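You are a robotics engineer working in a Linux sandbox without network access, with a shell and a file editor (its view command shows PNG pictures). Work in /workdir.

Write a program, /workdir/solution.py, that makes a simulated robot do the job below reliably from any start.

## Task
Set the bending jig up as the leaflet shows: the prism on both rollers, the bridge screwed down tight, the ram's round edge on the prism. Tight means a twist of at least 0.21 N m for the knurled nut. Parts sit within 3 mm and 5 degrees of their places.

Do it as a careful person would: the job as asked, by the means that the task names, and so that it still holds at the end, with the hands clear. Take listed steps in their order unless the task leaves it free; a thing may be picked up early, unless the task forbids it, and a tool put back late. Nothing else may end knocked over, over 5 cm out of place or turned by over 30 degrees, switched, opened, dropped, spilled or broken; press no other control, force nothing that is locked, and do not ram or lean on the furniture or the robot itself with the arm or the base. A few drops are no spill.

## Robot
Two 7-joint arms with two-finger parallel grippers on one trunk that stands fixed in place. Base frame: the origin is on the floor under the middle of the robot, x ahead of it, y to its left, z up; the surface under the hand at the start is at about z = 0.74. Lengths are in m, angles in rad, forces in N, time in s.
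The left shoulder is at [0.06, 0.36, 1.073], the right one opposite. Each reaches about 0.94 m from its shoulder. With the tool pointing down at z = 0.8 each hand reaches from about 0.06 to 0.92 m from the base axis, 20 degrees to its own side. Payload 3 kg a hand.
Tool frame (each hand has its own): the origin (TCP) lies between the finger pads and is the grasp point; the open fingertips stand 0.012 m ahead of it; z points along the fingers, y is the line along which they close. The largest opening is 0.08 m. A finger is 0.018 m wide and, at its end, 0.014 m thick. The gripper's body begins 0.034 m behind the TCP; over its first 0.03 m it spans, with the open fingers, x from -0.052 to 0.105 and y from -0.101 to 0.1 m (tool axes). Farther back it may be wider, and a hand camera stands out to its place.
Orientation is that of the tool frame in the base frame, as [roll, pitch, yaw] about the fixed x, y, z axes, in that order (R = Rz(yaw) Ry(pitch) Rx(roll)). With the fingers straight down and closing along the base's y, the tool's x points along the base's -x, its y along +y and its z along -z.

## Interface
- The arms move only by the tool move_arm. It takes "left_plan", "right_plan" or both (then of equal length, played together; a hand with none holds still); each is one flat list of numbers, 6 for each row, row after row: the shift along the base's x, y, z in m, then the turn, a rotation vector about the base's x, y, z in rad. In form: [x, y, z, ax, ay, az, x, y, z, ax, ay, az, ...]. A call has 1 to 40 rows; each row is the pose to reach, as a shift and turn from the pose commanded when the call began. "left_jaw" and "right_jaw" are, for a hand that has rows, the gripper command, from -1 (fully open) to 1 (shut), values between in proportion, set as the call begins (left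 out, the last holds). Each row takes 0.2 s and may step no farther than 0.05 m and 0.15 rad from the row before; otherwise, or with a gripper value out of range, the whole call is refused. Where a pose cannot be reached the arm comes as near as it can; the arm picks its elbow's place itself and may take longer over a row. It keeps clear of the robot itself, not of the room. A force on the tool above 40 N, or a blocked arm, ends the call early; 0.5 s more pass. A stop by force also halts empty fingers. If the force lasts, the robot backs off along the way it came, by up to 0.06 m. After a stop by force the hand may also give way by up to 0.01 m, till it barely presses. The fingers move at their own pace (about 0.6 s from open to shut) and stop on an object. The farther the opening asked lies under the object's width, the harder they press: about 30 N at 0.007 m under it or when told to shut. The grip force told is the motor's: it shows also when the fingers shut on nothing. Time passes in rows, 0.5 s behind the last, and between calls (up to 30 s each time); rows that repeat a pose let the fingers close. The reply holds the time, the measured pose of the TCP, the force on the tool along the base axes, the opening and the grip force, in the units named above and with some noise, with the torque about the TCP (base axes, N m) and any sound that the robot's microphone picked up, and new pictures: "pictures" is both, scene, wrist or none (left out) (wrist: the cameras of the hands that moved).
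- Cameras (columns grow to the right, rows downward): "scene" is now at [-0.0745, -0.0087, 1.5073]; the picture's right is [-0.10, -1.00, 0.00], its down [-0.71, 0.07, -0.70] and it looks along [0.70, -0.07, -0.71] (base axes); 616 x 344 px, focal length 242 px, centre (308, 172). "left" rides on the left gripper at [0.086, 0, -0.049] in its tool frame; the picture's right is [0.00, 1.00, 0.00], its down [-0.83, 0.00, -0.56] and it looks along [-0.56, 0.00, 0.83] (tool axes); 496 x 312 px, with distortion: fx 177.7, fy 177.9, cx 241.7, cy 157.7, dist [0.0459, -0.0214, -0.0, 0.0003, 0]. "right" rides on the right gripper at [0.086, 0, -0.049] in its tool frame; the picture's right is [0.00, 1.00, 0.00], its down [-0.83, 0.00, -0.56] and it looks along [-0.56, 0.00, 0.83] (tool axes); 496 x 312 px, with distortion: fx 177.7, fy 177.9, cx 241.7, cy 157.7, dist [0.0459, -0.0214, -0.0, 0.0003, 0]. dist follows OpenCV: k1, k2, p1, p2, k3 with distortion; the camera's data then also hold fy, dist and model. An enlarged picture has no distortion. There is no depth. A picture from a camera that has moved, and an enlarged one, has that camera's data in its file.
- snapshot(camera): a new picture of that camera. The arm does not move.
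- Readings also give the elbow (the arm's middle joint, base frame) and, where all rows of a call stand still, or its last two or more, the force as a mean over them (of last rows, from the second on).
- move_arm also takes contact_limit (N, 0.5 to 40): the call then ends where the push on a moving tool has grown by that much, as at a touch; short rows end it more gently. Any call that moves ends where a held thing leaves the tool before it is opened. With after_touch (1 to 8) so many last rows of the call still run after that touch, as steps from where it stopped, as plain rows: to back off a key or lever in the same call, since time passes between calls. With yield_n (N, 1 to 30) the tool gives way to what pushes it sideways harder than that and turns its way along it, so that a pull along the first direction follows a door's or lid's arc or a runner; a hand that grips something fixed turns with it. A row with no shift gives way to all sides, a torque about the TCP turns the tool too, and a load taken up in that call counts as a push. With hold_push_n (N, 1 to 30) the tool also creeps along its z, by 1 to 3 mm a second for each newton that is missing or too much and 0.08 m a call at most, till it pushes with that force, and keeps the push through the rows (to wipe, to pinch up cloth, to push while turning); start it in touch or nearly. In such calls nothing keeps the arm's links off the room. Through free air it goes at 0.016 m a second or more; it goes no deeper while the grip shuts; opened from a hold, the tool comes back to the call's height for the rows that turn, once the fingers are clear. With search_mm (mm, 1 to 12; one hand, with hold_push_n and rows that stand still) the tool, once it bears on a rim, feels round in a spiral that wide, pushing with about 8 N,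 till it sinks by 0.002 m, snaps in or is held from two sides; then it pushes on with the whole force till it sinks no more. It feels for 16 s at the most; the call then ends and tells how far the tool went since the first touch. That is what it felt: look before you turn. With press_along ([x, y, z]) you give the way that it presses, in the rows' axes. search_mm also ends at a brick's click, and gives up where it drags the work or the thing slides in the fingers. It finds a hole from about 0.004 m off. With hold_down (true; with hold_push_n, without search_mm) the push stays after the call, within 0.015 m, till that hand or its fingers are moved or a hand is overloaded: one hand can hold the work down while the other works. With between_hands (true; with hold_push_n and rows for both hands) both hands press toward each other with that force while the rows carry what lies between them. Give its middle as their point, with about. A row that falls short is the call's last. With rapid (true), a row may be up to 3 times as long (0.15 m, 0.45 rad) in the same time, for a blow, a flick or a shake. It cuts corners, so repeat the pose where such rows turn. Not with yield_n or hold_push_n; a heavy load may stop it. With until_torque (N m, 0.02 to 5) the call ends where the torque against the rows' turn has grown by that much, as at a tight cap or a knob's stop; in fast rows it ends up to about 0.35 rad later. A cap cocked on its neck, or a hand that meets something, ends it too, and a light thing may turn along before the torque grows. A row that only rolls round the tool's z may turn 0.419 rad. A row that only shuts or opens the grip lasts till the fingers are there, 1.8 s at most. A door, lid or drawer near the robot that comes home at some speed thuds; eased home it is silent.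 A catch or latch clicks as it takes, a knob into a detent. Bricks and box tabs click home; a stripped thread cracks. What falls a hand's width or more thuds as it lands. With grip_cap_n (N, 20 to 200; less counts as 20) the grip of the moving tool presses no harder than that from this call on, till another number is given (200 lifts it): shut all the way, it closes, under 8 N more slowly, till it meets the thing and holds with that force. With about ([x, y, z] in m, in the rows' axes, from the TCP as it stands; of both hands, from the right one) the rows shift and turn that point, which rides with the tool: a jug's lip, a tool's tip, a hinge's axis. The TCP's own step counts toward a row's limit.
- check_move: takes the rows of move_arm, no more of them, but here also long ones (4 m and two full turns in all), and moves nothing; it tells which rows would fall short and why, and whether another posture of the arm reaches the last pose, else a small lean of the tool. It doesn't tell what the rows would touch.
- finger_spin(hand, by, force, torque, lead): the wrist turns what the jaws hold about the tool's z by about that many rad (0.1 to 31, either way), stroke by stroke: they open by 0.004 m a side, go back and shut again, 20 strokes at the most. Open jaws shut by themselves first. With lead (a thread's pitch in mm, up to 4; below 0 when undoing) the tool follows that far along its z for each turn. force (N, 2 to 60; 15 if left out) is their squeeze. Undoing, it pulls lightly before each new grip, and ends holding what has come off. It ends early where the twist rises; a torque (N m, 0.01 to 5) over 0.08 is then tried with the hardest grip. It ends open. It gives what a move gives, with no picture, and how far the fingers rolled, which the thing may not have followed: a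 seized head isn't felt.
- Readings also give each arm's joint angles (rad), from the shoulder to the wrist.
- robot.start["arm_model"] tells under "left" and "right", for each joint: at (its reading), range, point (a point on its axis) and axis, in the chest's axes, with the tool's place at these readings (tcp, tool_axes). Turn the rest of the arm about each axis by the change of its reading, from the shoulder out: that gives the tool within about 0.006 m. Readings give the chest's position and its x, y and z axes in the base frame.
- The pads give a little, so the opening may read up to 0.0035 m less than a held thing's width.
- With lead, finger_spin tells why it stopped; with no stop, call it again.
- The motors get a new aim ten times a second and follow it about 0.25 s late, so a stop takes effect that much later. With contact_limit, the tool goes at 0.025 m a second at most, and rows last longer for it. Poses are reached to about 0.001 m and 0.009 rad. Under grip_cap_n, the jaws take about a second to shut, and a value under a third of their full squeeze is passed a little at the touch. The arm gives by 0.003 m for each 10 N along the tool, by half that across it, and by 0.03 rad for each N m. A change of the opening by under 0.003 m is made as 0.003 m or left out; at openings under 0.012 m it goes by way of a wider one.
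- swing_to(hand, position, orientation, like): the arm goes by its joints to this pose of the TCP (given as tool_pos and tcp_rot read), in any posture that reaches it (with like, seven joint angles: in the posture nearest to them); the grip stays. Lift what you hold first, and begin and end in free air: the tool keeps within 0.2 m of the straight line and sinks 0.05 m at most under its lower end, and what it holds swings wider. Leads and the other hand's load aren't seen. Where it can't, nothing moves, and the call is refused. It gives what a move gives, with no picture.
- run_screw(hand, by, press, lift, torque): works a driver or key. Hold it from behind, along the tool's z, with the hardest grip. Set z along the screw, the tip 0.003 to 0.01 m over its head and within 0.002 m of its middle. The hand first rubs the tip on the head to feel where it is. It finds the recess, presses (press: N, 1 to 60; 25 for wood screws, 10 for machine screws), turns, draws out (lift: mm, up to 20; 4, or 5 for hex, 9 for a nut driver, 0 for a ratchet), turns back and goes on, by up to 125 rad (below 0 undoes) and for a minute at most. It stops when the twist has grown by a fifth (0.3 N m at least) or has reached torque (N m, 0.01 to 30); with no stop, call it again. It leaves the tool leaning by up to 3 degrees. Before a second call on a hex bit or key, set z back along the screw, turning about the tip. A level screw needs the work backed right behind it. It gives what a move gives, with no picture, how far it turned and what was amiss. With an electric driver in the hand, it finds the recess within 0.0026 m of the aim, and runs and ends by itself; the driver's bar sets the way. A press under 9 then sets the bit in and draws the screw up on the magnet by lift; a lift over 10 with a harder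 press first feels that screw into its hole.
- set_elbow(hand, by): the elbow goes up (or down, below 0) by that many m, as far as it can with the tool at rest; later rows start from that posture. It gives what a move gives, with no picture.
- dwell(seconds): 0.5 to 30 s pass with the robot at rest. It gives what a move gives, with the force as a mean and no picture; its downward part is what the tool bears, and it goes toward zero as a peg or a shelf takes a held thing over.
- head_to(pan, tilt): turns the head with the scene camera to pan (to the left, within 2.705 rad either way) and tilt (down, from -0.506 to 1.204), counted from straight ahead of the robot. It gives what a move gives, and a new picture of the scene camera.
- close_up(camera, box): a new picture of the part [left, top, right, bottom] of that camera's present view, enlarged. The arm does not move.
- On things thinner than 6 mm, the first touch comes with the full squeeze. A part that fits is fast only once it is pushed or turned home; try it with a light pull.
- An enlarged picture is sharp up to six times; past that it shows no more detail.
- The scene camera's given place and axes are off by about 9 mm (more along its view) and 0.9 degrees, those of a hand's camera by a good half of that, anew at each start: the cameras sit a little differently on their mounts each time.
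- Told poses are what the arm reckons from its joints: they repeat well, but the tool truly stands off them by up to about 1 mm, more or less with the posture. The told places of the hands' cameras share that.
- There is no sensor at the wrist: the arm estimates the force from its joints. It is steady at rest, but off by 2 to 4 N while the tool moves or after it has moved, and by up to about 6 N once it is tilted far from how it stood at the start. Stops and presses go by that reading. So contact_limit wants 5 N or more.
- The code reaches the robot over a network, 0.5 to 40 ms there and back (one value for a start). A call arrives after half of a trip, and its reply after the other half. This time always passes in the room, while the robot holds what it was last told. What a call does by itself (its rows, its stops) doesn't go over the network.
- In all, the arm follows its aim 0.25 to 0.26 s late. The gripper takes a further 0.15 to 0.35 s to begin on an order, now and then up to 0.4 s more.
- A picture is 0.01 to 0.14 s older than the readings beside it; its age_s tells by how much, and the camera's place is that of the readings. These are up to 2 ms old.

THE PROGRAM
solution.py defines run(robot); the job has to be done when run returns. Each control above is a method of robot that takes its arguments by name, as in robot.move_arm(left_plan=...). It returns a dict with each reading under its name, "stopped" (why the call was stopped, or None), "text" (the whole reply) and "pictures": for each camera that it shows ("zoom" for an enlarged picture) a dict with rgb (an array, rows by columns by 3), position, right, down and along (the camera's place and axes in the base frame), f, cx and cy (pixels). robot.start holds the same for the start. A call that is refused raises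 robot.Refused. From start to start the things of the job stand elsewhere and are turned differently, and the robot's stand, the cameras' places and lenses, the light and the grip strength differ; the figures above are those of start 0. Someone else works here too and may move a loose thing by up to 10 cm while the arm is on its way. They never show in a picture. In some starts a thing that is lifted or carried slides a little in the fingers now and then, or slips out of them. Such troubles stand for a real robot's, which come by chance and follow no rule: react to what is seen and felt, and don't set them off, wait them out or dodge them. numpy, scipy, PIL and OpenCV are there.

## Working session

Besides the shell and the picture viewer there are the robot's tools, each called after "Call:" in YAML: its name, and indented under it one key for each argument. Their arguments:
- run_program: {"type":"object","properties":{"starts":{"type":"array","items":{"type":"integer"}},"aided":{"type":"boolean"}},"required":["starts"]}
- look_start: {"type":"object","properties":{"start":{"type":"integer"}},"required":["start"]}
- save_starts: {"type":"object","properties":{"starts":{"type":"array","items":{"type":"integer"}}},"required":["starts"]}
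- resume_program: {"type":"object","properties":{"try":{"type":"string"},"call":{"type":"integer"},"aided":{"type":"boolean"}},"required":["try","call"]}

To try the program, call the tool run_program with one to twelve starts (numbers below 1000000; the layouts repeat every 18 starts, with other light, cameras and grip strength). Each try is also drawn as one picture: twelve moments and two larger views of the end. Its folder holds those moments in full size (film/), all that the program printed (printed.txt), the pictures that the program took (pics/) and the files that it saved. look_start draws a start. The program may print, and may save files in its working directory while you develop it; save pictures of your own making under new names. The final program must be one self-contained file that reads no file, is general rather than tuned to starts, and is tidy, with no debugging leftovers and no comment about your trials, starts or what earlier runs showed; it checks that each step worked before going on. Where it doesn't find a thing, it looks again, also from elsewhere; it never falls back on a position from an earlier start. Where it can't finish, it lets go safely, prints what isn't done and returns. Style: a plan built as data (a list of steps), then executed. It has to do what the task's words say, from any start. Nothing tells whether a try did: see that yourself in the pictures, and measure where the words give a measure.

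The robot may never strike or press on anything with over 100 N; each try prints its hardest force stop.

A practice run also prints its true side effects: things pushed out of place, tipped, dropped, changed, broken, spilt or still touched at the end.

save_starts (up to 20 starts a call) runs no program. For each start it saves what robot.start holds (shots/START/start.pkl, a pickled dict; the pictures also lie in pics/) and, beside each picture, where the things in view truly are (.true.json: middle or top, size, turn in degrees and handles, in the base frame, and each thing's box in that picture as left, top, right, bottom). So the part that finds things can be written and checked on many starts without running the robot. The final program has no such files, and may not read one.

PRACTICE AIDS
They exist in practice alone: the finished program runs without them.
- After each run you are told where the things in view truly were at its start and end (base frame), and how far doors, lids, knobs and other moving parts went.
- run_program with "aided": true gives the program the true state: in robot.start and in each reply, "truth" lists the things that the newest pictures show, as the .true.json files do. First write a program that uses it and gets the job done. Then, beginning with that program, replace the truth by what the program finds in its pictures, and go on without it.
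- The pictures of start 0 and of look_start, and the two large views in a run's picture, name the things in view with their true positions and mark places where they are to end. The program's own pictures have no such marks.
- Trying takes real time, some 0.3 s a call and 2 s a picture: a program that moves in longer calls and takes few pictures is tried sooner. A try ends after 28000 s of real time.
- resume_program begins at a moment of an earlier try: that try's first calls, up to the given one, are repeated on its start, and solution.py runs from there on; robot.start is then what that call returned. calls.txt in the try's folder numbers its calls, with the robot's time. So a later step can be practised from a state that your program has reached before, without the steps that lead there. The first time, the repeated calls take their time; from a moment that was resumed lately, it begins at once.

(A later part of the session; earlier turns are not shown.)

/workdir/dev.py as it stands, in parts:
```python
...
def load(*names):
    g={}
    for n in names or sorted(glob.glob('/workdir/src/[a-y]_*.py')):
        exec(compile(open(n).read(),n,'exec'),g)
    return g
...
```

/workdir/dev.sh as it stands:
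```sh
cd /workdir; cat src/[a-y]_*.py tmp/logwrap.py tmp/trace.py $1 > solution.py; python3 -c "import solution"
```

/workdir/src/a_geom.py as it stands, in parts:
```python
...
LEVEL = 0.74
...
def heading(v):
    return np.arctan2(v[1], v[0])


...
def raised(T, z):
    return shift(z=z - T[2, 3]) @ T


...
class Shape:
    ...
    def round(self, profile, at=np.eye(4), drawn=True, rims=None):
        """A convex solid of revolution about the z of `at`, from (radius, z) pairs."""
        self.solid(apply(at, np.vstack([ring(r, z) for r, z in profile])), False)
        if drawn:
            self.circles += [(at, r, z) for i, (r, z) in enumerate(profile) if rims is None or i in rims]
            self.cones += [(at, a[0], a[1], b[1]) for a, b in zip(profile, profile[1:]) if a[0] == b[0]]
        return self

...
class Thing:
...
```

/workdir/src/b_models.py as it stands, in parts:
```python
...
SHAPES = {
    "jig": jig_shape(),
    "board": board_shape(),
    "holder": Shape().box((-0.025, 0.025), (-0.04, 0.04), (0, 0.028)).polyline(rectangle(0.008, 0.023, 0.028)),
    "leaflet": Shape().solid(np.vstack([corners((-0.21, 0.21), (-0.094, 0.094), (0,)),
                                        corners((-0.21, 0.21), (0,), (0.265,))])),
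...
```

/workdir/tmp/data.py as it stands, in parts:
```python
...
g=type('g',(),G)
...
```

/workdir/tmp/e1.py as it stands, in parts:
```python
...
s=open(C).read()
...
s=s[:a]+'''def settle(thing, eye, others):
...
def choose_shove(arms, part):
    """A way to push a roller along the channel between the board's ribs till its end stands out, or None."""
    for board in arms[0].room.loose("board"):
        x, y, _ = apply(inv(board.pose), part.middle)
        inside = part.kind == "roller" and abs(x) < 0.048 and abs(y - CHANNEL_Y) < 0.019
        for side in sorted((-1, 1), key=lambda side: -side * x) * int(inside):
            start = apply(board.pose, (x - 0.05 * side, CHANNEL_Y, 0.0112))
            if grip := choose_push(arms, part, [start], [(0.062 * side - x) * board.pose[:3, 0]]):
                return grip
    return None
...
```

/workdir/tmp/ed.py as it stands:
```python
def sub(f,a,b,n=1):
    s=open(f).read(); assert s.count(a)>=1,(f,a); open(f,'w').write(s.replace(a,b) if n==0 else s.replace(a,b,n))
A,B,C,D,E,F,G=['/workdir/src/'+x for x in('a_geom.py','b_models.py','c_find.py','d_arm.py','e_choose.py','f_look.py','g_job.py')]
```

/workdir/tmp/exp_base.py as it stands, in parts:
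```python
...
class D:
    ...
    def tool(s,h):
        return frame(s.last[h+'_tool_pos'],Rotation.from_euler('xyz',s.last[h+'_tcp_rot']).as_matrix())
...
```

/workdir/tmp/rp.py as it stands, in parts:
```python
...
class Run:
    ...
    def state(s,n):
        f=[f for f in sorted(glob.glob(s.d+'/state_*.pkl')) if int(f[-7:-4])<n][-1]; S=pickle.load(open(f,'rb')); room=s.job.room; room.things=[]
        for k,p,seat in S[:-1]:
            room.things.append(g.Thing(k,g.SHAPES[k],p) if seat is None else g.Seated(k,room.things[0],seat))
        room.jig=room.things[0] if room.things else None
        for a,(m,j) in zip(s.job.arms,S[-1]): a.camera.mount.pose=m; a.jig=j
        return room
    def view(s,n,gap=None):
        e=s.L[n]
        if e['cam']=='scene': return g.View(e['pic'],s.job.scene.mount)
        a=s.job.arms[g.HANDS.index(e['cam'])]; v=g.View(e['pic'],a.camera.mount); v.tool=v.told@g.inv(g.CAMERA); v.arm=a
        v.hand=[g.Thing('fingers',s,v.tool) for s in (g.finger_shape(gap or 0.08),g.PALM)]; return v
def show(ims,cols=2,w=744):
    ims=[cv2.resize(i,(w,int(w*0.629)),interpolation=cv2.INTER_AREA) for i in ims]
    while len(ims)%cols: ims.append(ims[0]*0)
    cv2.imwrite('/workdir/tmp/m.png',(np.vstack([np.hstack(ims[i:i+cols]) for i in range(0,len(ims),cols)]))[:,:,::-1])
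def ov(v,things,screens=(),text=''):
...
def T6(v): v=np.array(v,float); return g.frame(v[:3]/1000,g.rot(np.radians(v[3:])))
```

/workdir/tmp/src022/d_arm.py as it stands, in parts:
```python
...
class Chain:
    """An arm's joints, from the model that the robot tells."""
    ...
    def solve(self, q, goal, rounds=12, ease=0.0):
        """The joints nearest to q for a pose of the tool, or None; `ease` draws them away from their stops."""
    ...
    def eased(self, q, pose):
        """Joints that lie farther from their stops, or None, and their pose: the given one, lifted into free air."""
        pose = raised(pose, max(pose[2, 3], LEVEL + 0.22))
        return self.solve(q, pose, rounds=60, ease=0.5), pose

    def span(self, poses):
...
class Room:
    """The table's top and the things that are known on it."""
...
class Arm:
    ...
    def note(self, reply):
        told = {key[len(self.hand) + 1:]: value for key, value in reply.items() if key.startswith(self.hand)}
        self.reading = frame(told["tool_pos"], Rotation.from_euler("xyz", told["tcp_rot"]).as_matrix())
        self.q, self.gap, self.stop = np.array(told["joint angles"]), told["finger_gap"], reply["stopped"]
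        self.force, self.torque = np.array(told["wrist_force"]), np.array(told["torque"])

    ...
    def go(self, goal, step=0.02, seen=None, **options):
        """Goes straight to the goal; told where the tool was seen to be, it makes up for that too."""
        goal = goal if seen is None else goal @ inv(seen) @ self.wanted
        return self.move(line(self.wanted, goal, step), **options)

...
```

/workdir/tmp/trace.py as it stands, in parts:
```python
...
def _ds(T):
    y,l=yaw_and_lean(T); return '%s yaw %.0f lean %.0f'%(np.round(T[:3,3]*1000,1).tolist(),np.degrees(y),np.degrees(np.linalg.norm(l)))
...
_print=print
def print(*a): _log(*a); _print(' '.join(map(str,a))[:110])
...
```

Call:
run_program:
  starts: [0,1,2,3,4,5,6,7,8,9,10,11]
  aided: true

```text
start 0: the program ran to its end; ended at 455 s after 214 calls; force stops 0; side effects: none; picture: runs/023_start0/film.png
truly, at the start (base frame, m): support roller middle [0.646, 0.282, 0.761], turned -101.0 degrees; support roller middle [0.635, 0.222, 0.761], turned -101.0 degrees; concrete prism middle [0.63, -0.34, 0.76], turned 69.0 degrees; blue bridge middle [0.751, -0.205, 0.749], turned 106.0 degrees; loading ram middle [0.535, -0.081, 0.75], turned -71.0 degrees; knurled nut middle [0.53, 0.081, 0.747], turned -88.0 degrees; knurled nut middle [0.815, 0.137, 0.747], turned 62.0 degrees; parts board middle [0.675, 0.245, 0.75], turned -101.0 degrees; wooden holder middle [0.793, -0.3, 0.754], turned -90.0 degrees; bending jig base middle [0.758, -0.01, 0.81], turned -90.0 degrees
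truly, at the end (base frame, m): support roller middle [0.759, 0.04, 0.78], turned -90.0 degrees; support roller middle [0.759, -0.06, 0.78], turned -90.0 degrees; concrete prism middle [0.63, -0.34, 0.76], turned 69.0 degrees; blue bridge middle [0.751, -0.205, 0.749], turned 106.0 degrees; loading ram middle [0.535, -0.081, 0.75], turned -71.0 degrees; knurled nut middle [0.53, 0.081, 0.747], turned -88.0 degrees; knurled nut middle [0.815, 0.137, 0.747], turned 62.0 degrees
lay the right roller in its saddle: dropped by the hack
lay the left roller in its saddle: the roller isn't where it was
lay the left roller in its saddle: the roller can't be taken where it lies
lay the left roller in its saddle: dropped by the hack
The jig is set up.

start 1: the program ran to its end; ended at 271 s after 128 calls; force stops 0; side effects: none; picture: runs/023_start1/film.png
truly, at the start (base frame, m): support roller middle [0.655, 0.299, 0.761], turned -91.0 degrees; support roller middle [0.654, 0.238, 0.761], turned -91.0 degrees; concrete prism middle [0.817, -0.364, 0.76], turned 148.0 degrees; blue bridge middle [0.512, 0.127, 0.749], turned 4.0 degrees; loading ram middle [0.444, -0.13, 0.75], turned -117.0 degrees; knurled nut middle [0.49, 0.232, 0.747], turned 171.0 degrees; knurled nut middle [0.516, 0.337, 0.747], turned 3.0 degrees; parts board middle [0.69, 0.268, 0.75], turned -91.0 degrees; wooden holder middle [0.743, -0.25, 0.754], turned -90.0 degrees; bending jig base middle [0.708, 0.04, 0.81], turned -90.0 degrees
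truly, at the end (base frame, m): support roller middle [0.709, 0.09, 0.78], turned -90.0 degrees; support roller middle [0.708, -0.01, 0.78], turned -90.0 degrees; concrete prism middle [0.817, -0.364, 0.76], turned 148.0 degrees; blue bridge middle [0.512, 0.127, 0.749], turned 4.0 degrees; loading ram middle [0.444, -0.13, 0.75], turned -117.0 degrees; knurled nut middle [0.49, 0.232, 0.747], turned 171.0 degrees; knurled nut middle [0.516, 0.337, 0.747], turned 3.0 degrees; parts board middle [0.689, 0.269, 0.75], turned -91.0 degrees
lay the right roller in its saddle: dropped by the hack
lay the left roller in its saddle: dropped by the hack
The jig is set up.

start 2: the program ran to its end; ended at 316 s after 174 calls; force stops 0; side effects: none; picture: runs/023_start2/film.png
truly, at the start (base frame, m): support roller middle [0.586, 0.299, 0.761], turned -105.0 degrees; support roller middle [0.57, 0.239, 0.761], turned -105.0 degrees; concrete prism middle [0.431, -0.095, 0.76], turned 49.0 degrees; blue bridge middle [0.567, -0.286, 0.749], turned -65.0 degrees; loading ram middle [0.722, -0.158, 0.75], turned -151.0 degrees; knurled nut middle [0.652, 0.328, 0.752], turned 175.0 degrees; knurled nut middle [0.639, -0.097, 0.747], turned 94.0 degrees; parts board middle [0.612, 0.26, 0.75], turned -105.0 degrees; wooden holder middle [0.693, -0.25, 0.754], turned -90.0 degrees; bending jig base middle [0.658, 0.04, 0.81], turned -90.0 degrees; leaflet middle [0.853, 0.144, 0.873], turned -91.0 degrees
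truly, at the end (base frame, m): support roller middle [0.658, 0.09, 0.78], turned -90.0 degrees; support roller middle [0.659, -0.01, 0.78], turned -90.0 degrees; concrete prism middle [0.431, -0.095, 0.76], turned 49.0 degrees; blue bridge middle [0.567, -0.286, 0.749], turned -65.0 degrees; loading ram middle [0.722, -0.158, 0.75], turned -151.0 degrees; knurled nut middle [0.652, 0.328, 0.752], turned 174.0 degrees; knurled nut middle [0.639, -0.097, 0.747], turned 94.0 degrees; bending jig base middle [0.658, 0.04, 0.81], turned -90.0 degrees; leaflet middle [0.853, 0.144, 0.873], turned -91.0 degrees; parts board middle [0.611, 0.26, 0.75], turned -105.0 degrees; wooden holder middle [0.693, -0.25, 0.754], turned -90.0 degrees
lay the right roller in its saddle: dropped by the hack
lay the left roller in its saddle: dropped by the hack
take the hands clear: the left arm has no clear way
take the hands clear: the left arm has no clear way
take the hands clear: the left arm has no clear way
take the hands clear: the left arm has no clear way
take the hands clear: the left arm has no clear way
take the hands clear: the left arm has no clear way
take the hands clear: the left arm has no clear way
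take the hands clear: the left arm has no clear way
let go and take the hands clear: the left arm has no clear way
let go and take the hands clear: the left arm has no clear way
let go and take the hands clear: the left arm has no clear way
let go and take the hands clear: the left arm has no clear way
let go and take the hands clear: the left arm has no clear way
let go and take the hands clear: the left arm has no clear way
let go and take the hands clear: the left arm has no clear way
let go and take the hands clear: the left arm has no clear way
Not done: take the hands clear

start 3: the program ran to its end; ended at 262 s after 136 calls; force stops 0; side effects: none; picture: runs/023_start3/film.png
truly, at the start (base frame, m): support roller middle [0.526, 0.283, 0.761], turned -102.0 degrees; support roller middle [0.514, 0.223, 0.761], turned -102.0 degrees; concrete prism middle [0.467, -0.214, 0.76], turned 149.0 degrees; blue bridge middle [0.787, -0.173, 0.749], turned 37.0 degrees; loading ram middle [0.488, -0.067, 0.75], turned -2.0 degrees; knurled nut middle [0.53, -0.002, 0.747], turned 13.0 degrees; knurled nut middle [0.59, 0.284, 0.755], turned 22.0 degrees; parts board middle [0.554, 0.246, 0.75], turned -102.0 degrees; wooden holder middle [0.693, -0.3, 0.754], turned -90.0 degrees; bending jig base middle [0.658, -0.01, 0.81], turned -90.0 degrees
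truly, at the end (base frame, m): support roller middle [0.659, 0.039, 0.78], turned -90.0 degrees; support roller middle [0.658, -0.061, 0.78], turned -90.0 degrees; concrete prism middle [0.467, -0.214, 0.76], turned 149.0 degrees; blue bridge middle [0.787, -0.173, 0.749], turned 37.0 degrees; loading ram middle [0.488, -0.067, 0.75], turned -2.0 degrees; knurled nut middle [0.53, -0.002, 0.747], turned 13.0 degrees; knurled nut middle [0.59, 0.284, 0.755], turned 22.0 degrees; parts board middle [0.554, 0.245, 0.75], turned -102.0 degrees; wooden holder middle [0.693, -0.3, 0.754], turned -90.0 degrees
lay the right roller in its saddle: dropped by the hack
lay the left roller in its saddle: the roller doesn't sit right
The jig is set up.

start 4: the program ran to its end; ended at 426 s after 190 calls; force stops 0; side effects: none; picture: runs/023_start4/film.png
truly, at the start (base frame, m): support roller middle [0.532, 0.209, 0.761], turned -113.0 degrees; support roller middle [0.508, 0.152, 0.761], turned -113.0 degrees; concrete prism middle [0.475, -0.028, 0.76], turned -47.0 degrees; blue bridge middle [0.595, -0.322, 0.749], turned -158.0 degrees; loading ram middle [0.793, -0.027, 0.75], turned 101.0 degrees; knurled nut middle [0.712, 0.206, 0.747], turned -151.0 degrees; knurled nut middle [0.772, 0.101, 0.747], turned -149.0 degrees; parts board middle [0.552, 0.167, 0.75], turned -113.0 degrees; bending jig base middle [0.658, -0.06, 0.81], turned -90.0 degrees; wooden holder middle [0.693, -0.35, 0.754], turned -90.0 degrees
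truly, at the end (base frame, m): support roller middle [0.658, -0.011, 0.78], turned 90.0 degrees; support roller middle [0.657, -0.11, 0.78], turned -90.0 degrees; concrete prism middle [0.475, -0.028, 0.76], turned -47.0 degrees; blue bridge middle [0.595, -0.322, 0.749], turned -158.0 degrees; loading ram middle [0.793, -0.027, 0.75], turned 101.0 degrees; knurled nut middle [0.712, 0.206, 0.747], turned -151.0 degrees; knurled nut middle [0.772, 0.101, 0.747], turned -149.0 degrees; wooden holder middle [0.693, -0.35, 0.754], turned -90.0 degrees; parts board middle [0.553, 0.169, 0.75], turned -114.0 degrees
lay the right roller in its saddle: dropped by the hack
lay the left roller in its saddle: dropped by the hack
lay the left roller in its saddle: the roller isn't where it was
lay the left roller in its saddle: the roller isn't where it was
The jig is set up.

start 5: the program ran to its end; ended at 558 s after 259 calls; force stops 0; side effects: none; picture: runs/023_start5/film.png
truly, at the start (base frame, m): support roller middle [0.774, 0.224, 0.761], turned -94.0 degrees; support roller middle [0.769, 0.163, 0.761], turned -94.0 degrees; concrete prism middle [0.623, -0.276, 0.76], turned -85.0 degrees; blue bridge middle [0.878, -0.119, 0.749], turned 8.0 degrees; loading ram middle [0.59, -0.121, 0.75], turned -36.0 degrees; knurled nut middle [0.654, 0.012, 0.747], turned 81.0 degrees; knurled nut middle [0.606, 0.184, 0.747], turned 161.0 degrees; bending jig base middle [0.758, -0.01, 0.81], turned -90.0 degrees; wooden holder middle [0.793, -0.3, 0.754], turned -90.0 degrees
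truly, at the end (base frame, m): support roller middle [0.758, -0.06, 0.78], turned 90.0 degrees; support roller middle [0.759, 0.039, 0.78], turned 90.0 degrees; concrete prism middle [0.623, -0.276, 0.76], turned -85.0 degrees; blue bridge middle [0.878, -0.119, 0.749], turned 8.0 degrees; loading ram middle [0.59, -0.121, 0.75], turned -36.0 degrees; knurled nut middle [0.654, 0.012, 0.747], turned 81.0 degrees; knurled nut middle [0.606, 0.184, 0.747], turned 161.0 degrees
lay the right roller in its saddle: the roller didn't come up (stopped in row 8 (left hand): the held thing le
lay the right roller in its saddle: dropped by the hack
lay the right roller in its saddle: the left arm stopped on its way (stopped in row 19 (left hand): the held t
lay the right roller in its saddle: the roller doesn't come to rest over its seat
lay the left roller in its saddle: dropped by the hack
lay the left roller in its saddle: the roller didn't come up (stopped in row 6 (left hand): the held thing lef
The jig is set up.

start 6: the program ran to its end; ended at 332 s after 152 calls; force stops 0; side effects: none; picture: runs/023_start6/film.png
truly, at the start (base frame, m): support roller middle [0.725, 0.157, 0.761], turned -87.0 degrees; support roller middle [0.728, 0.095, 0.761], turned -87.0 degrees; concrete prism middle [0.623, -0.101, 0.76], turned -78.0 degrees; blue bridge middle [0.548, -0.275, 0.749], turned -138.0 degrees; loading ram middle [0.812, -0.295, 0.75], turned 126.0 degrees; knurled nut middle [0.845, 0.143, 0.75], turned -76.0 degrees; knurled nut middle [0.632, 0.077, 0.747], turned 93.0 degrees; bending jig base middle [0.758, -0.11, 0.81], turned -90.0 degrees; wooden holder middle [0.793, -0.4, 0.754], turned -90.0 degrees; parts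 board middle [0.761, 0.128, 0.75], turned -87.0 degrees
truly, at the end (base frame, m): support roller middle [0.759, -0.06, 0.78], turned -90.0 degrees; support roller middle [0.759, -0.16, 0.78], turned 90.0 degrees; concrete prism middle [0.623, -0.101, 0.76], turned -78.0 degrees; blue bridge middle [0.548, -0.275, 0.749], turned -138.0 degrees; loading ram middle [0.812, -0.295, 0.75], turned 126.0 degrees; knurled nut middle [0.845, 0.143, 0.75], turned -76.0 degrees; knurled nut middle [0.632, 0.077, 0.747], turned 93.0 degrees
lay the right roller in its saddle: dropped by the hack
lay the left roller in its saddle: the roller doesn't sit right
The jig is set up.

start 7: the program ran to its end; ended at 716 s after 365 calls; force stops 0; side effects: none; picture: runs/023_start7/film.png
truly, at the start (base frame, m): support roller middle [0.676, 0.234, 0.761], turned -81.0 degrees; support roller middle [0.686, 0.174, 0.761], turned -81.0 degrees; concrete prism middle [0.625, -0.239, 0.76], turned -38.0 degrees; blue bridge middle [0.461, -0.289, 0.749], turned 37.0 degrees; loading ram middle [0.768, -0.218, 0.75], turned 62.0 degrees; knurled nut middle [0.431, 0.034, 0.747], turned 140.0 degrees; knurled nut middle [0.661, 0.092, 0.747], turned -124.0 degrees; parts board middle [0.716, 0.209, 0.75], turned -81.0 degrees; wooden holder middle [0.693, -0.35, 0.754], turned -90.0 degrees; bending jig base middle [0.658, -0.06, 0.81], turned -90.0 degrees
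truly, at the end (base frame, m): support roller middle [0.659, -0.059, 0.763], turned -175.0 degrees; support roller middle [0.658, -0.111, 0.78], turned 90.0 degrees; concrete prism middle [0.625, -0.239, 0.76], turned -38.0 degrees; blue bridge middle [0.461, -0.289, 0.749], turned 37.0 degrees; loading ram middle [0.768, -0.218, 0.75], turned 62.0 degrees; knurled nut middle [0.431, 0.034, 0.747], turned 140.0 degrees; knurled nut middle [0.661, 0.092, 0.747], turned -124.0 degrees; wooden holder middle [0.693, -0.35, 0.754], turned -90.0 degrees
lay the right roller in its saddle: dropped by the hack
lay the right roller in its saddle: the roller didn't come up (stopped in row 7 (left hand): the held thing le
lay the left roller in its saddle: no roller is in sight
lay the left roller in its saddle: no roller is in sight
lay the left roller in its saddle: no roller is in sight
lay the left roller in its saddle: no roller is in sight
lay the left roller in its saddle: no roller is in sight
lay the left roller in its saddle: no roller is in sight
lay the left roller in its saddle: no roller is in sight
lay the left roller in its saddle: no roller is in sight
Not done: lay the left roller in its saddle; take the hands clear

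start 8: the program ran to its end; ended at 340 s after 171 calls; force stops 0; side effects: none; picture: runs/023_start8/film.png
truly, at the start (base frame, m): support roller middle [0.689, 0.294, 0.761], turned -89.0 degrees; support roller middle [0.69, 0.233, 0.761], turned -89.0 degrees; concrete prism middle [0.599, -0.202, 0.76], turned 32.0 degrees; blue bridge middle [0.781, -0.147, 0.749], turned 57.0 degrees; loading ram middle [0.569, -0.064, 0.75], turned 59.0 degrees; knurled nut middle [0.533, 0.306, 0.747], turned 119.0 degrees; knurled nut middle [0.851, 0.27, 0.747], turned -29.0 degrees; wooden holder middle [0.743, -0.25, 0.754], turned -90.0 degrees; bending jig base middle [0.708, 0.04, 0.81], turned -90.0 degrees
truly, at the end (base frame, m): support roller middle [0.708, -0.01, 0.78], turned -90.0 degrees; support roller middle [0.708, 0.09, 0.78], turned 90.0 degrees; concrete prism middle [0.599, -0.202, 0.76], turned 32.0 degrees; blue bridge middle [0.781, -0.147, 0.749], turned 57.0 degrees; loading ram middle [0.569, -0.064, 0.75], turned 59.0 degrees; knurled nut middle [0.533, 0.306, 0.747], turned 119.0 degrees; knurled nut middle [0.851, 0.27, 0.747], turned -29.0 degrees
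lay the right roller in its saddle: the roller doesn't sit right
lay the left roller in its saddle: dropped by the hack
The jig is set up.

start 9: the program ran to its end; ended at 333 s after 155 calls; force stops 0; side effects: none; picture: runs/023_start9/film.png
truly, at the start (base frame, m): support roller middle [0.7, 0.343, 0.761], turned -90.0 degrees; support roller middle [0.7, 0.282, 0.761], turned -90.0 degrees; concrete prism middle [0.629, -0.151, 0.76], turned 98.0 degrees; blue bridge middle [0.804, -0.114, 0.749], turned -96.0 degrees; loading ram middle [0.529, -0.093, 0.75], turned -45.0 degrees; knurled nut middle [0.587, 0.162, 0.747], turned 35.0 degrees; knurled nut middle [0.609, 0.412, 0.747], turned -28.0 degrees; wooden holder middle [0.743, -0.2, 0.754], turned -90.0 degrees; bending jig base middle [0.708, 0.09, 0.81], turned -90.0 degrees; parts board middle [0.735, 0.312, 0.75], turned -90.0 degrees
truly, at the end (base frame, m): support roller middle [0.709, 0.14, 0.78], turned -90.0 degrees; support roller middle [0.709, 0.04, 0.78], turned -90.0 degrees; concrete prism middle [0.629, -0.151, 0.76], turned 98.0 degrees; blue bridge middle [0.804, -0.114, 0.749], turned -96.0 degrees; loading ram middle [0.529, -0.093, 0.75], turned -45.0 degrees; knurled nut middle [0.587, 0.162, 0.747], turned 35.0 degrees; knurled nut middle [0.609, 0.412, 0.747], turned -28.0 degrees
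lay the right roller in its saddle: dropped by the hack
lay the left roller in its saddle: the roller isn't where it was
lay the left roller in its saddle: dropped by the hack
The jig is set up.

start 10: the program ran to its end; ended at 323 s after 158 calls; force stops 0; side effects: none; picture: runs/023_start10/film.png
truly, at the start (base frame, m): support roller middle [0.645, 0.287, 0.761], turned -103.0 degrees; support roller middle [0.632, 0.227, 0.761], turned -103.0 degrees; concrete prism middle [0.498, -0.177, 0.76], turned 72.0 degrees; blue bridge middle [0.633, -0.182, 0.749], turned 80.0 degrees; loading ram middle [0.668, -0.413, 0.75], turned 95.0 degrees; knurled nut middle [0.462, 0.264, 0.747], turned -79.0 degrees; knurled nut middle [0.712, 0.119, 0.747], turned -12.0 degrees; parts board middle [0.673, 0.249, 0.75], turned -103.0 degrees; wooden holder middle [0.693, -0.3, 0.754], turned -90.0 degrees; bending jig base middle [0.658, -0.01, 0.81], turned -90.0 degrees; leaflet middle [0.91, 0.015, 0.873], turned -94.0 degrees
truly, at the end (base frame, m): support roller middle [0.659, 0.04, 0.78], turned -90.0 degrees; support roller middle [0.659, -0.06, 0.78], turned -90.0 degrees; concrete prism middle [0.498, -0.177, 0.76], turned 72.0 degrees; blue bridge middle [0.633, -0.182, 0.749], turned 80.0 degrees; loading ram middle [0.668, -0.413, 0.75], turned 95.0 degrees; knurled nut middle [0.462, 0.264, 0.747], turned -79.0 degrees; knurled nut middle [0.712, 0.119, 0.747], turned -12.0 degrees; wooden holder middle [0.693, -0.3, 0.754], turned -90.0 degrees; parts board middle [0.673, 0.25, 0.75], turned -103.0 degrees
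lay the right roller in its saddle: dropped by the hack
lay the left roller in its saddle: dropped by the hack
The jig is set up.

start 11: the program ran to its end; ended at 324 s after 163 calls; force stops 0; side effects: none; picture: runs/023_start11/film.png
truly, at the start (base frame, m): support roller middle [0.689, 0.335, 0.761], turned -104.0 degrees; support roller middle [0.674, 0.275, 0.761], turned -104.0 degrees; concrete prism middle [0.792, 0.023, 0.76], turned 111.0 degrees; blue bridge middle [0.716, -0.121, 0.749], turned -76.0 degrees; loading ram middle [0.597, -0.335, 0.75], turned -39.0 degrees; knurled nut middle [0.537, 0.05, 0.747], turned 152.0 degrees; knurled nut middle [0.544, 0.228, 0.747], turned 129.0 degrees; wooden holder middle [0.693, -0.25, 0.754], turned -90.0 degrees; bending jig base middle [0.658, 0.04, 0.81], turned -90.0 degrees; parts board middle [0.715, 0.296, 0.75], turned -104.0 degrees
truly, at the end (base frame, m): support roller middle [0.658, -0.01, 0.78], turned -90.0 degrees; support roller middle [0.658, 0.09, 0.78], turned -90.0 degrees; concrete prism middle [0.792, 0.023, 0.76], turned 111.0 degrees; blue bridge middle [0.716, -0.121, 0.749], turned -76.0 degrees; loading ram middle [0.597, -0.335, 0.75], turned -39.0 degrees; knurled nut middle [0.537, 0.05, 0.747], turned 152.0 degrees; knurled nut middle [0.544, 0.228, 0.747], turned 129.0 degrees
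lay the right roller in its saddle: the roller doesn't sit right
lay the left roller in its saddle: dropped by the hack
lay the left roller in its saddle: the roller didn't come up (stopped in row 7 (left hand): the held thing lef
The jig is set up.
```

```bash
cd /workdir && grep -n "take the hands clear" -B6 -A3 runs/023_start2/trace.txt | head -22 | cut -c1-250; echo; grep -E "HACK|choose_|measure |isn't|can't|roller \[|push" runs/023_start0/trace.txt | tail -n +3 | cut -c1-150
```

```text
106-   [134 t=269] STOP stopped in row 9 (left hand): the force on the tool changed by as much as was asked; the c
107- 134  269  move False {'contact_limit': 8.0} rows 9 at [659.3, 89.7, 789.7] yaw -0 lean 0 short 3.6 mm 0.00 F [ 0.1 -2.   1.1] T [-0.01  0.15  0.02] q [ 2.74 -1.11 -2.15  1.68 -1.09  1.01  1.  ] 
108- 134  269 insert [659.3, 89.7, 789.7] yaw -0 lean 0 F [ 0.1 -2.   1.1] 
109- 139  274  measure_jig [0.76, 0.92] d [-0.0, 0.2, 1.0, 0.1, -0.1, -0.0] err [-0.0, -0.3, 1.0] tilt 0 tool [659.9, 89.5, 839.5] yaw -0 lean 0 
110- 139  274  misfit 1.1 mm 2.5 deg [-0.6  0.   0.9] sup [0.88, 0.69] 
111- 139  274 inspect True  
112: 139  274 ===== take the hands clear
113- 143  284 relax [ 2.601 -0.972 -1.85   1.676 -0.972  1.288  0.956] 
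114:take the hands clear: the left arm has no clear way
115- 143  284 recover > 
116- 146  287  relax [ 2.601 -0.972 -1.85   1.676 -0.972  1.288  0.956] 
117:take the hands clear: the left arm has no clear way
118- 146  287 recover > 
119- 148  289  relax [ 2.604 -0.972 -1.85   1.674 -0.972  1.288  0.956] 
120:take the hands clear: the left arm has no clear way
121- 148  289 recover > 
122- 150  291  relax [ 2.602 -0.97  -1.85   1.676 -0.972  1.286  0.96 ] 
123:take the hands clear: the left arm has no clear way
124- 150  291 recover > 
125- 152  293  relax [ 2.602 -0.97  -1.848  1.679 -0.97   1.286  0.962] 
126:take the hands clear: the left arm has no clear way
127- 152  293 recover > 

  24   49 choose_grip left [650.3, 285.6, 769.3] yaw -12 lean 5 > [756.8, -58.5, 788.1] yaw 0 lean 11 op 30  
  27   78  measure True [0.93] roller [646.7, 281.2, 760.9] yaw 79 tilt 0 err [0.7, -0.8, -0.1] tilt 90 
  27   78 choose_grip left [646.0, 281.3, 769.4] yaw -11 lean 5 > [757.6, -59.4, 788.1] yaw 1 lean 11 op 30  
  30   82  measure True [0.96, 0.93] roller [646.5, 281.2, 761.0] yaw 79 tilt 0 err [0.5, -0.8, -0.0] tilt 90 
  33   86  measure True [0.95, 0.91, 0.99] roller [646.2, 281.3, 761.7] yaw 79 tilt 0 err [0.2, -0.7, 0.7] tilt 90 
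  37   90 HACK ('board', 0, -0.035, 0.021, 24)
      roller [638.1, 222.4, 760.8] yaw 78 tilt 0 err [4.1, 2.4, -0.2] tilt 90
      roller [636.4, 254.6, 760.8] yaw 16 tilt 0 err [-3.6, -0.4, 7.8] tilt 90 (cpu 21)
  52  108 choose_grip left [637.6, 255.7, 769.1] yaw -73 lean 11 > [756.8, -58.5, 788.1] yaw 0 lean 11 op 20  
  55  139  measure True [0.94] roller [640.5, 253.8, 753.0] yaw 16 tilt 0 err [0.5, -1.2, -0.0] tilt 90 
  55  139 choose_grip left [636.9, 220.8, 771.1] yaw -12 lean 11 > [757.4, -59.0, 790.1] yaw 1 lean 11 op 30  
  58  142  measure True [0.98] roller [634.6, 218.9, 761.1] yaw 79 tilt 0 err [0.6, -1.1, 0.1] tilt 90 
  61  147  measure True [0.98, 1.0] roller [634.5, 218.9, 761.0] yaw 79 tilt 0 err [0.5, -1.1, 0.0] tilt 90 
  78  168 choose_grip NONE 
  78  168 choose_grip NONE 
  78  168 choose_push NONE 
  78  168 choose_push left [631.9, 204.6, 763.2] yaw -15 lean 0 by [0.011 0.056 0.   ] 
  81  183  measure True [0.93, 0.97] roller [640.5, 253.7, 753.1] yaw 16 tilt 0 err [0.5, -1.3, 0.1] tilt 90 
  81  183 push > 
lay the left roller in its saddle: the roller isn't where it was
      roller [656.1, 289.1, 752.8] yaw 12 tilt 0 err [0.1, 0.1, -0.2] tilt 90 (cpu 22)
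 100  232 choose_grip NONE 
 103  236  measure True [0.89] roller [656.3, 289.0, 752.8] yaw 11 tilt 0 err [0.3, 0.0, -0.2] tilt 90 
 106  239  measure True [0.91, 0.93] roller [656.4, 288.9, 752.7] yaw 11 tilt 0 err [0.4, -0.1, -0.3] tilt 90 
 106  239 choose_grip NONE 
 106  239 choose_grip NONE 
 106  239 choose_push NONE 
 106  239 choose_push left [643.3, 240.5, 763.2] yaw -15 lean 0 by [0.005 0.023 0.   ] 
 109  247  measure True [0.88, 0.96, 0.95] roller [656.4, 288.6, 752.9] yaw 11 tilt 0 err [0.4, -0.4, -0.1] tilt 90 
 109  247 push > 
 115  257  measure True [0.97] roller [661.9, 297.2, 752.9] yaw 11 tilt 0 err [0.9, -0.8, -0.1] tilt 90 
 115  257 push done 
 115  257 choose_grip NONE 
 115  257 choose_grip NONE 
 115  257 choose_push NONE 
 115  257 choose_push left [648.6, 248.9, 763.2] yaw -15 lean 0 by [0.003 0.016 0.   ] 
 118  264  measure True [0.96, 0.96] roller [661.8, 297.2, 753.0] yaw 11 tilt 0 err [0.8, -0.8, -0.0] tilt 90 
 118  264 push > 
 124  273  measure True [0.97] roller [663.1, 303.7, 752.8] yaw 13 tilt 0 err [0.1, -1.3, -0.2] tilt 90 
 124  273 push done 
 124  273 choose_grip NONE 
 124  273 choose_grip NONE 
 124  273 choose_push NONE 
lay the left roller in its saddle: the roller can't be taken where it lies
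      roller [676.2, 311.7, 745.0] yaw 14 tilt 0 err [13.2, 6.7, -8.0] tilt 90 (cpu 19)
 133  287 choose_grip NONE 
 136  313  measure True [0.9] roller [662.8, 304.0, 752.9] yaw 13 tilt 0 err [-0.2, -1.0, -0.1] tilt 90 
 139  316  measure True [0.89, 0.95] roller [662.8, 304.1, 753.1] yaw 13 tilt 0 err [-0.2, -0.9, 0.1] tilt 90 
 139  316 choose_grip NONE 
 139  316 choose_grip left [660.7, 330.5, 763.5] yaw -72 lean 35 > [462.6, 326.7, 756.1] yaw -15 lean 30 op 20 rough 
 142  325  measure True [0.89, 0.95, 0.94] roller [663.0, 304.1, 752.8] yaw 13 tilt 0 err [0.0, -0.9, -0.2] tilt 90 
 145  330  measure True [0.95, 0.94, 1.0] roller [663.0, 304.1, 752.8] yaw 13 tilt 0 err [0.0, -0.9, -0.2] tilt 90 
 149  334 HACK ('board', 0.0, 0.083, 0.012, 2)
      roller [760.8, 231.0, 752.8] yaw 170 tilt 0 err [-5.2, -1.0, 7.8] tilt 90 (cpu 17)
 162  353 choose_grip left [760.8, 231.0, 761.3] yaw -100 lean 0 > [757.9, 40.3, 788.3] yaw -0 lean 0 op 30  
 165  380  measure True [0.92] roller [765.8, 230.9, 745.1] yaw 170 tilt 0 err [-0.2, -1.1, 0.1] tilt 90 
 165  380 choose_grip NONE 
 165  380 choose_grip left [771.7, 229.8, 755.6] yaw -10 lean 0 > [494.0, 320.0, 755.5] yaw -0 lean 0 op 80 rough 
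 168  386  measure True [0.89] roller [766.4, 231.0, 745.0] yaw 170 tilt 0 err [0.4, -1.0, 0.0] tilt 90 
 171  391  measure True [0.9] roller [764.4, 231.4, 745.0] yaw 170 tilt 0 err [-1.6, -0.6, 0.0] tilt 90 
 180  407 choose_grip left [488.0, 320.0, 753.5] yaw -90 lean 0 > [758.4, 39.4, 788.3] yaw 0 lean 0 op 30  
 183  410  measure True [0.64] roller [488.3, 320.1, 745.0] yaw 177 tilt 0 err [1.3, -0.9, 0.0] tilt 90 
 186  415  measure True [0.95] roller [487.1, 319.9, 745.1] yaw 180 tilt 0 err [0.1, -1.1, 0.1] tilt 90 
```

```bash
cd /workdir && grep -E " q \[|relax|choose_grip|HACK" runs/023_start2/trace.txt | sed -E 's/move False \{[^}]*\} rows [0-9]+ //; s/short.* q / q /' | head -24 | cut -c1-170; echo; cat runs/02[0-3]_*/trace.txt | grep -oE " q \[[^]]*\]" | tr -d '[]q' | awk '{a=$1<0?-$1:$1; b=$3<0?-$3:$3; n++; if(a>1.2||b>1.2){k++; print}} END{print k" of "n}' | tail -12; python3 -c "
import pickle;s=pickle.load(open('runs/023_start2/start.pkl','rb'));print(s['arm_model']['left']['range'])"
```

```text
  24   50 choose_grip left [588.3, 301.9, 769.3] yaw -16 lean 0 > [659.5, -9.8, 788.3] yaw 0 lean 0 op 30  
  34   88 HACK ('board', 0.0, -0.003, 0.021, 3)
  48  106 choose_grip left [579.0, 245.3, 761.3] yaw -15 lean 0 > [659.5, -9.8, 788.3] yaw 0 lean 0 op 30  
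  51  135 choose_grip left [569.0, 239.4, 769.7] yaw -15 lean 0 > [658.2, -10.5, 788.3] yaw 0 lean 0 op 30  
  69  158  at [658.0, -10.5, 789.4] yaw -0 lean 0  q [ 0.98  0.95 -0.52  1.5   0.56  0.85  0.25] 
  74  163 choose_grip NONE 
  80  172 choose_grip NONE 
  80  172 choose_grip left [615.1, 259.0, 763.7] yaw -12 lean 0 > [426.0, 320.0, 755.5] yaw -0 lean 0 op 80 rough 
  90  187 HACK ('jig', 0.0, 0.0, 0.03, 5)
  92  192 at [664.3, 40.5, 833.7] yaw 5 lean 2  q [ 1.    0.81 -0.59  1.66  0.56  0.81  0.25] 
 114  239 choose_grip left [404.2, 429.3, 753.5] yaw 89 lean 0 > [657.9, 89.5, 788.3] yaw 0 lean 0 op 30  
 134  269  at [659.3, 89.7, 789.7] yaw -0 lean 0  q [ 2.74 -1.11 -2.15  1.68 -1.09  1.01  1.  ] 
 143  284 relax [ 2.601 -0.972 -1.85   1.676 -0.972  1.288  0.956] 
 146  287  relax [ 2.601 -0.972 -1.85   1.676 -0.972  1.288  0.956] 
 148  289  relax [ 2.604 -0.972 -1.85   1.674 -0.972  1.288  0.956] 
 150  291  relax [ 2.602 -0.97  -1.85   1.676 -0.972  1.286  0.96 ] 
 152  293  relax [ 2.602 -0.97  -1.848  1.679 -0.97   1.286  0.962] 
 154  295  relax [ 2.602 -0.969 -1.848  1.682 -0.97   1.285  0.965] 
 156  297  relax [ 2.602 -0.969 -1.847  1.684 -0.97   1.285  0.967] 
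 158  299  relax [ 2.602 -0.967 -1.847  1.688 -0.97   1.285  0.97 ] 
 160  302 relax [ 2.602 -0.967 -1.845  1.691 -0.97   1.283  0.972] 
 162  304  relax [ 2.602 -0.965 -1.845  1.693 -0.97   1.283  0.976] 
 164  306  relax [ 2.602 -0.965 -1.843  1.696 -0.97   1.281  0.977] 
 166  308  relax [ 2.602 -0.963 -1.843  1.698 -0.97   1.281  0.981] 

  -2.07 -1.16  2.24  1.14  0.87  1.21  0.21
  -2.59 -1.25  2.24  1.09  0.95  1.17  1.34
   1.42  0.86 -1.03  1.82  0.87  1.    1.4 
   1.42  0.86 -1.03  1.82  0.88  1.01  1.5 
   1.41  0.85 -1.03  1.82  0.88  1.    1.48
  -2.17 -1.05  2.46  1.27  0.68  1.04 -1.36
  -2.02 -1.07  2.16  1.64  1.02  1.02  0.35
  -2.27 -1.    2.32  1.62  2.1   1.66  0.88
   2.74 -1.11 -2.15  1.68 -1.09  1.01  1.  
   2.24 -0.54 -2.4   2.63 -1.34  0.36  1.08
10 of 387
[[-2.86234, 2.86234], [-1.72788, 1.72788], [-2.86234, 2.86234], [0.10472, 3.03687], [-2.86234, 2.86234], [-0.57596, 3.12414], [-3.64774, 2.07694]]
```

```bash
cd /workdir && cat > tmp/hack2.py <<'EOF'

def run(robot):
    room=Room(); arm=Arm.__new__(Arm); arm.robot,arm.hand,arm.room=robot,'left',room
    st=pickle.load(open('/workdir/runs/023_start2/start.pkl','rb')) if 'arm_model' not in robot.start else robot.start
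    arm.chain=Chain(st,'left'); arm.bias=np.zeros(3); arm.note(robot.start); arm.aim=arm.reading; c=arm.chain
    _print('q',arm.q,_ds(arm.pose))
    pose=raised(arm.pose,LEVEL+0.3); arm.go(pose); _print('q',arm.q,_ds(arm.pose))
    seed=np.array([heading(pose[:3,3]-c.shoulder),0.3,0,1.8,0,1.0,0.]); q=c.solve(seed,pose,rounds=60,ease=0.5); _print('natural',q.round(2))
    for s in np.linspace(0,1,7): _print(_ds(c.pose(arm.q+s*(q-arm.q))))
    t=robot.start['clock']
    try:
        r=robot.swing_to(hand='left',position=pose[:3,3].tolist(),orientation=Rotation.from_matrix(pose[:3,:3]).as_euler('xyz').tolist(),like=q.tolist())
        _print(r['text'][:300]); arm.note(r); _print('q',arm.q,_ds(arm.pose))
    except robot.Refused as e: _print('refused',e)
EOF
sh dev.sh tmp/hack2.py
```

```text
(no output)
```

Call:
resume_program:
  try: "023_start2"
  call: 143

```text
start 2: the program crashed; ended at 284 s after 0 calls; force stops 0; side effects: none; picture: runs/024_start2/film.png
truly, at the start (base frame, m): support roller middle [0.586, 0.299, 0.761], turned -105.0 degrees; support roller middle [0.57, 0.239, 0.761], turned -105.0 degrees; concrete prism middle [0.431, -0.095, 0.76], turned 49.0 degrees; blue bridge middle [0.567, -0.286, 0.749], turned -65.0 degrees; loading ram middle [0.722, -0.158, 0.75], turned -151.0 degrees; knurled nut middle [0.652, 0.328, 0.752], turned 175.0 degrees; knurled nut middle [0.639, -0.097, 0.747], turned 94.0 degrees; parts board middle [0.612, 0.26, 0.75], turned -105.0 degrees; wooden holder middle [0.693, -0.25, 0.754], turned -90.0 degrees; bending jig base middle [0.658, 0.04, 0.81], turned -90.0 degrees; leaflet middle [0.853, 0.144, 0.873], turned -91.0 degrees
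truly, at the end (base frame, m): support roller middle [0.658, 0.09, 0.78], turned -90.0 degrees; support roller middle [0.659, -0.01, 0.78], turned -90.0 degrees; concrete prism middle [0.431, -0.095, 0.76], turned 49.0 degrees; blue bridge middle [0.567, -0.286, 0.749], turned -65.0 degrees; loading ram middle [0.722, -0.158, 0.75], turned -151.0 degrees; knurled nut middle [0.652, 0.328, 0.752], turned 174.0 degrees; knurled nut middle [0.639, -0.097, 0.747], turned 94.0 degrees; bending jig base middle [0.658, 0.04, 0.81], turned -90.0 degrees; leaflet middle [0.853, 0.144, 0.873], turned -91.0 degrees; parts board middle [0.611, 0.26, 0.75], turned -105.0 degrees; wooden holder middle [0.693, -0.25, 0.754], turned -90.0 degrees
q [ 2.601 -0.972 -1.85   1.676 -0.972  1.288  0.956] [660.2, 88.8, 960.0] yaw -0 lean 0
Traceback (most recent call last):
  File "solution.py", line 2083, in run
    pose=raised(arm.pose,LEVEL+0.3); arm.go(pose); _print('q',arm.q,_ds(arm.pose))
                                     ~~~~~~^^^^^^
  File "solution.py", line 1098, in go
    return self.move(line(self.wanted, goal, step), **options)
           ~~~~~~~~~^^^^^^^^^^^^^^^^^^^^^^^^^^^^^^^^^^^^^^^^^^
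  File "solution.py", line 2029, in w
    old=SPY[0].tag; SPY[0].tag=name
        ^^^^^^^^^^
AttributeError: 'NoneType' object has no attribute 'tag'
```

```bash
cd /workdir && sed -i 's/^def run(robot):/def run(robot):\n    SPY[0]=Spy(robot)/' tmp/hack2.py && sh dev.sh tmp/hack2.py
```

```text
(no output)
```

Call:
resume_program:
  try: "023_start2"
  call: 143

```text
start 2: the program ran to its end; ended at 290 s after 2 calls; force stops 0; side effects: none; picture: runs/025_start2/film.png
truly, at the start (base frame, m): support roller middle [0.586, 0.299, 0.761], turned -105.0 degrees; support roller middle [0.57, 0.239, 0.761], turned -105.0 degrees; concrete prism middle [0.431, -0.095, 0.76], turned 49.0 degrees; blue bridge middle [0.567, -0.286, 0.749], turned -65.0 degrees; loading ram middle [0.722, -0.158, 0.75], turned -151.0 degrees; knurled nut middle [0.652, 0.328, 0.752], turned 175.0 degrees; knurled nut middle [0.639, -0.097, 0.747], turned 94.0 degrees; parts board middle [0.612, 0.26, 0.75], turned -105.0 degrees; wooden holder middle [0.693, -0.25, 0.754], turned -90.0 degrees; bending jig base middle [0.658, 0.04, 0.81], turned -90.0 degrees; leaflet middle [0.853, 0.144, 0.873], turned -91.0 degrees
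truly, at the end (base frame, m): support roller middle [0.658, 0.09, 0.78], turned -90.0 degrees; support roller middle [0.659, -0.01, 0.78], turned -90.0 degrees; concrete prism middle [0.431, -0.095, 0.76], turned 49.0 degrees; blue bridge middle [0.567, -0.286, 0.749], turned -65.0 degrees; loading ram middle [0.722, -0.158, 0.75], turned -151.0 degrees; knurled nut middle [0.652, 0.328, 0.752], turned 174.0 degrees; knurled nut middle [0.639, -0.097, 0.747], turned 94.0 degrees; bending jig base middle [0.658, 0.04, 0.81], turned -90.0 degrees; leaflet middle [0.853, 0.144, 0.873], turned -91.0 degrees; parts board middle [0.611, 0.26, 0.75], turned -105.0 degrees; wooden holder middle [0.693, -0.25, 0.754], turned -90.0 degrees
q [ 2.601 -0.972 -1.85   1.676 -0.972  1.288  0.956] [660.2, 88.8, 960.0] yaw -0 lean 0
q [ 2.585 -0.892 -1.763  1.597 -0.881  1.41   0.911] [659.5, 89.2, 1040.2] yaw -0 lean 0
natural [ 0.27  0.37  0.17  1.65 -0.07  1.13  0.46]
[659.8, 89.4, 1039.9] yaw -0 lean 0
[660.8, 158.5, 1233.7] yaw 4 lean 16
[615.4, 171.8, 1355.0] yaw 5 lean 26
[585.7, 130.8, 1378.5] yaw 2 lean 30
[599.9, 83.1, 1308.8] yaw -1 lean 26
[636.5, 69.3, 1179.1] yaw -2 lean 16
[660.2, 88.8, 1040.0] yaw -0 lean 0
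clock: 289.9
left_tool_pos: [0.6604, 0.0885, 1.0398]
left_tcp_rot: [3.14, -0.007, 3.14]
left_wrist_force: [1.6, -0.7, 1.8]
left_torque: [0.0, 0.28, -0.1]
left_finger_gap: 0.0288
left_finger_force: 0.0
left_joint angles: [0.288, 0.37, 0.159, 1.649, -0.061, 1.134, 0.459]
left_elbow: [0.239, 0.2939, 1.
q [ 0.288  0.37   0.159  1.649 -0.061  1.134  0.459] [660.4, 88.5, 1039.8] yaw -0 lean 0
```

```bash
cd /workdir/tmp && cat > e3.py <<'EOF'
from ed import *
sub(D,'''        return self.solve(q, pose, rounds=60, ease=0.5), pose
''','''        if abs(q[0]) + abs(q[2]) > np.pi:  # the same place of the elbow, with the shoulder turned back
            q = np.r_[q[0] - np.pi * np.sign(q[0]), -q[1], q[2] - np.pi * np.sign(q[2]), q[3:]]
        return self.solve(q, pose, rounds=60, ease=0.5), pose
''')
sub(E,'abs(x) < 0.048 and','abs(x) < 0.062 and'); sub(E,'(0.062 * side - x)','(0.075 * side - x)')
EOF
python3 e3.py; cd ..; for s in 4 9; do grep -E "isn't where" -B5 -A7 runs/023_start$s/trace.txt | grep -E "choose_|measure |isn't|can't|roller \[|push|recover >" | cut -c1-150; echo; done; grep -A1 "isn't where" runs/023_start0/trace.txt; grep "doesn't come to rest" -B17 runs/023_start5/trace.txt | grep -v STOP| cut -c1-150
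```

```text
 106  233 choose_grip NONE 
 106  233 choose_grip NONE 
 106  233 choose_push NONE 
 106  233 choose_push left [507.8, 154.7, 763.2] yaw -30 lean 0 by [0.017 0.04  0.   ] 
lay the left roller in its saddle: the roller isn't where it was
 108  244 recover > 
 123  286 choose_grip NONE 
 123  286 choose_grip NONE 
 123  286 choose_push NONE 
 123  286 choose_push left [508.1, 154.6, 763.2] yaw -30 lean 0 by [0.017 0.04  0.   ] 
lay the left roller in its saddle: the roller isn't where it was
 125  298 recover > 

  77  167 choose_grip NONE 
  77  167 choose_grip NONE 
  77  167 choose_push NONE 
  77  167 choose_push left [699.7, 282.7, 763.2] yaw -0 lean 0 by [-0.     0.042  0.   ] 
lay the left roller in its saddle: the roller isn't where it was
  79  176 recover > 

lay the left roller in its saddle: the roller isn't where it was
  86  194 recover > 
 100  251  measure True [0.95] roller [669.4, 276.2, 745.3] yaw 118 tilt 0 err [0.4, 1.2, 0.3] tilt 90 
 104  255  measure_load [0.97] [0.8, -0.0, 15.0, -122.1, -121.9, 10.8] err [0.8, 0.8, 0.1] tilt 90 
 104  255 take True gap 8.7 
 107  260   measure_load [0.97] [0.9, 0.0, 14.9, -121.9, -122.0, 10.9] err [2.4, 2.6, 2.0] tilt 90 
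 107  260   measure_jig [0.89, 0.73] d [-2.9, -0.8, 1.8, -0.0, -0.4, 0.1] err [1.4, 2.3, 1.8] tilt 0 tool [758.6, -59.8, 814.7] yaw 2 lean 14 
 109  263   measure_load [0.95] [0.4, -0.0, 13.3, -123.4, -123.8, 7.6] err [2.5, 3.2, 3.6] tilt 90 
 109  263   measure_jig [0.91, 0.64] d [-2.8, -0.4, 1.9, 0.0, -0.5, 0.1] err [1.7, 2.4, 1.8] tilt 0 tool [758.8, -56.4, 804.7] yaw 2 lean 15 
 111  265   measure_load [0.79] [4.2, 0.5, 10.7, -122.0, -122.6, 10.4] err [-1.2, 3.4, 4.8] tilt 87 
 111  265   measure_jig [0.93, 0.62] d [-2.9, -0.1, 2.3, 0.1, -0.4, 0.1] err [1.9, 2.4, 2.3] tilt 0 tool [758.3, -55.9, 803.0] yaw 2 lean 13 
 113  267   measure_load [0.74] [7.1, 0.9, 7.6, -121.8, -123.2, 10.1] err [-5.1, 5.2, 7.2] tilt 89 
 113  267   measure_jig [0.93, 0.67] d [-3.1, -0.4, 1.9, 0.0, -0.5, 0.1] err [1.6, 2.7, 1.9] tilt 0 tool [762.6, -56.9, 802.0] yaw 2 lean 14 
 115  270   measure_load [0.65] [9.2, 1.2, 5.4, -121.5, -123.5, 10.1] err [-7.8, 4.7, 9.6] tilt 89 
 115  270   measure_jig [0.91, 0.71] d [-3.0, -0.6, 2.0, -0.0, -0.4, 0.1] err [1.5, 2.5, 2.0] tilt 0 tool [766.4, -57.9, 799.6] yaw 2 lean 14 
 117  272   measure_load [0.63] [12.0, 1.3, 3.2, -120.3, -122.8, 11.7] err [-10.2, 5.7, 11.0] tilt 89 
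 117  272   measure_jig [0.89, 0.66] d [-3.2, -0.5, 1.9, -0.0, -0.4, 0.1] err [1.7, 2.7, 1.9] tilt 0 tool [769.0, -58.2, 799.4] yaw 2 lean 14 
 118  275   move False {'contact_limit': 8.0} rows 2 at [770.1, -58.8, 799.0] yaw 3 lean 14 short 3.6 mm 0.02 F [ 0.1 -0.1  1.7] T [ 0.11 -0.05 -0.08]
lay the right roller in its saddle: the roller doesn't come to rest over its seat
```

```bash
cd /workdir/tmp && cat > v5.py <<'EOF'
from rp import *
r=Run('023_start5'); room=r.state(104); ims=[]
for n,p in ((104,[0.8,0,15,-122.1,-121.9,10.8]),(107,[0.9,0,14.9,-121.9,-122.0,10.9]),(109,[0.4,0,13.3,-123.4,-123.8,7.6]),(109,[0.9,0,14.9,-121.9,-122.0,10.9]),(111,[4.2,0.5,10.7,-122.0,-122.6,10.4]),(111,[0.9,0,14.9,-121.9,-122.0,10.9])):
    v=r.view(n,0.0087); t=g.Thing('roller',g.SHAPES['roller'],v.tool@T6(p)); ims.append(ov(v,[t],[],'%d %s'%(n,p[:3])))
show(ims,3,520)
EOF
OMP_NUM_THREADS=1 python3 v5.py
```

```text
(no output)
```

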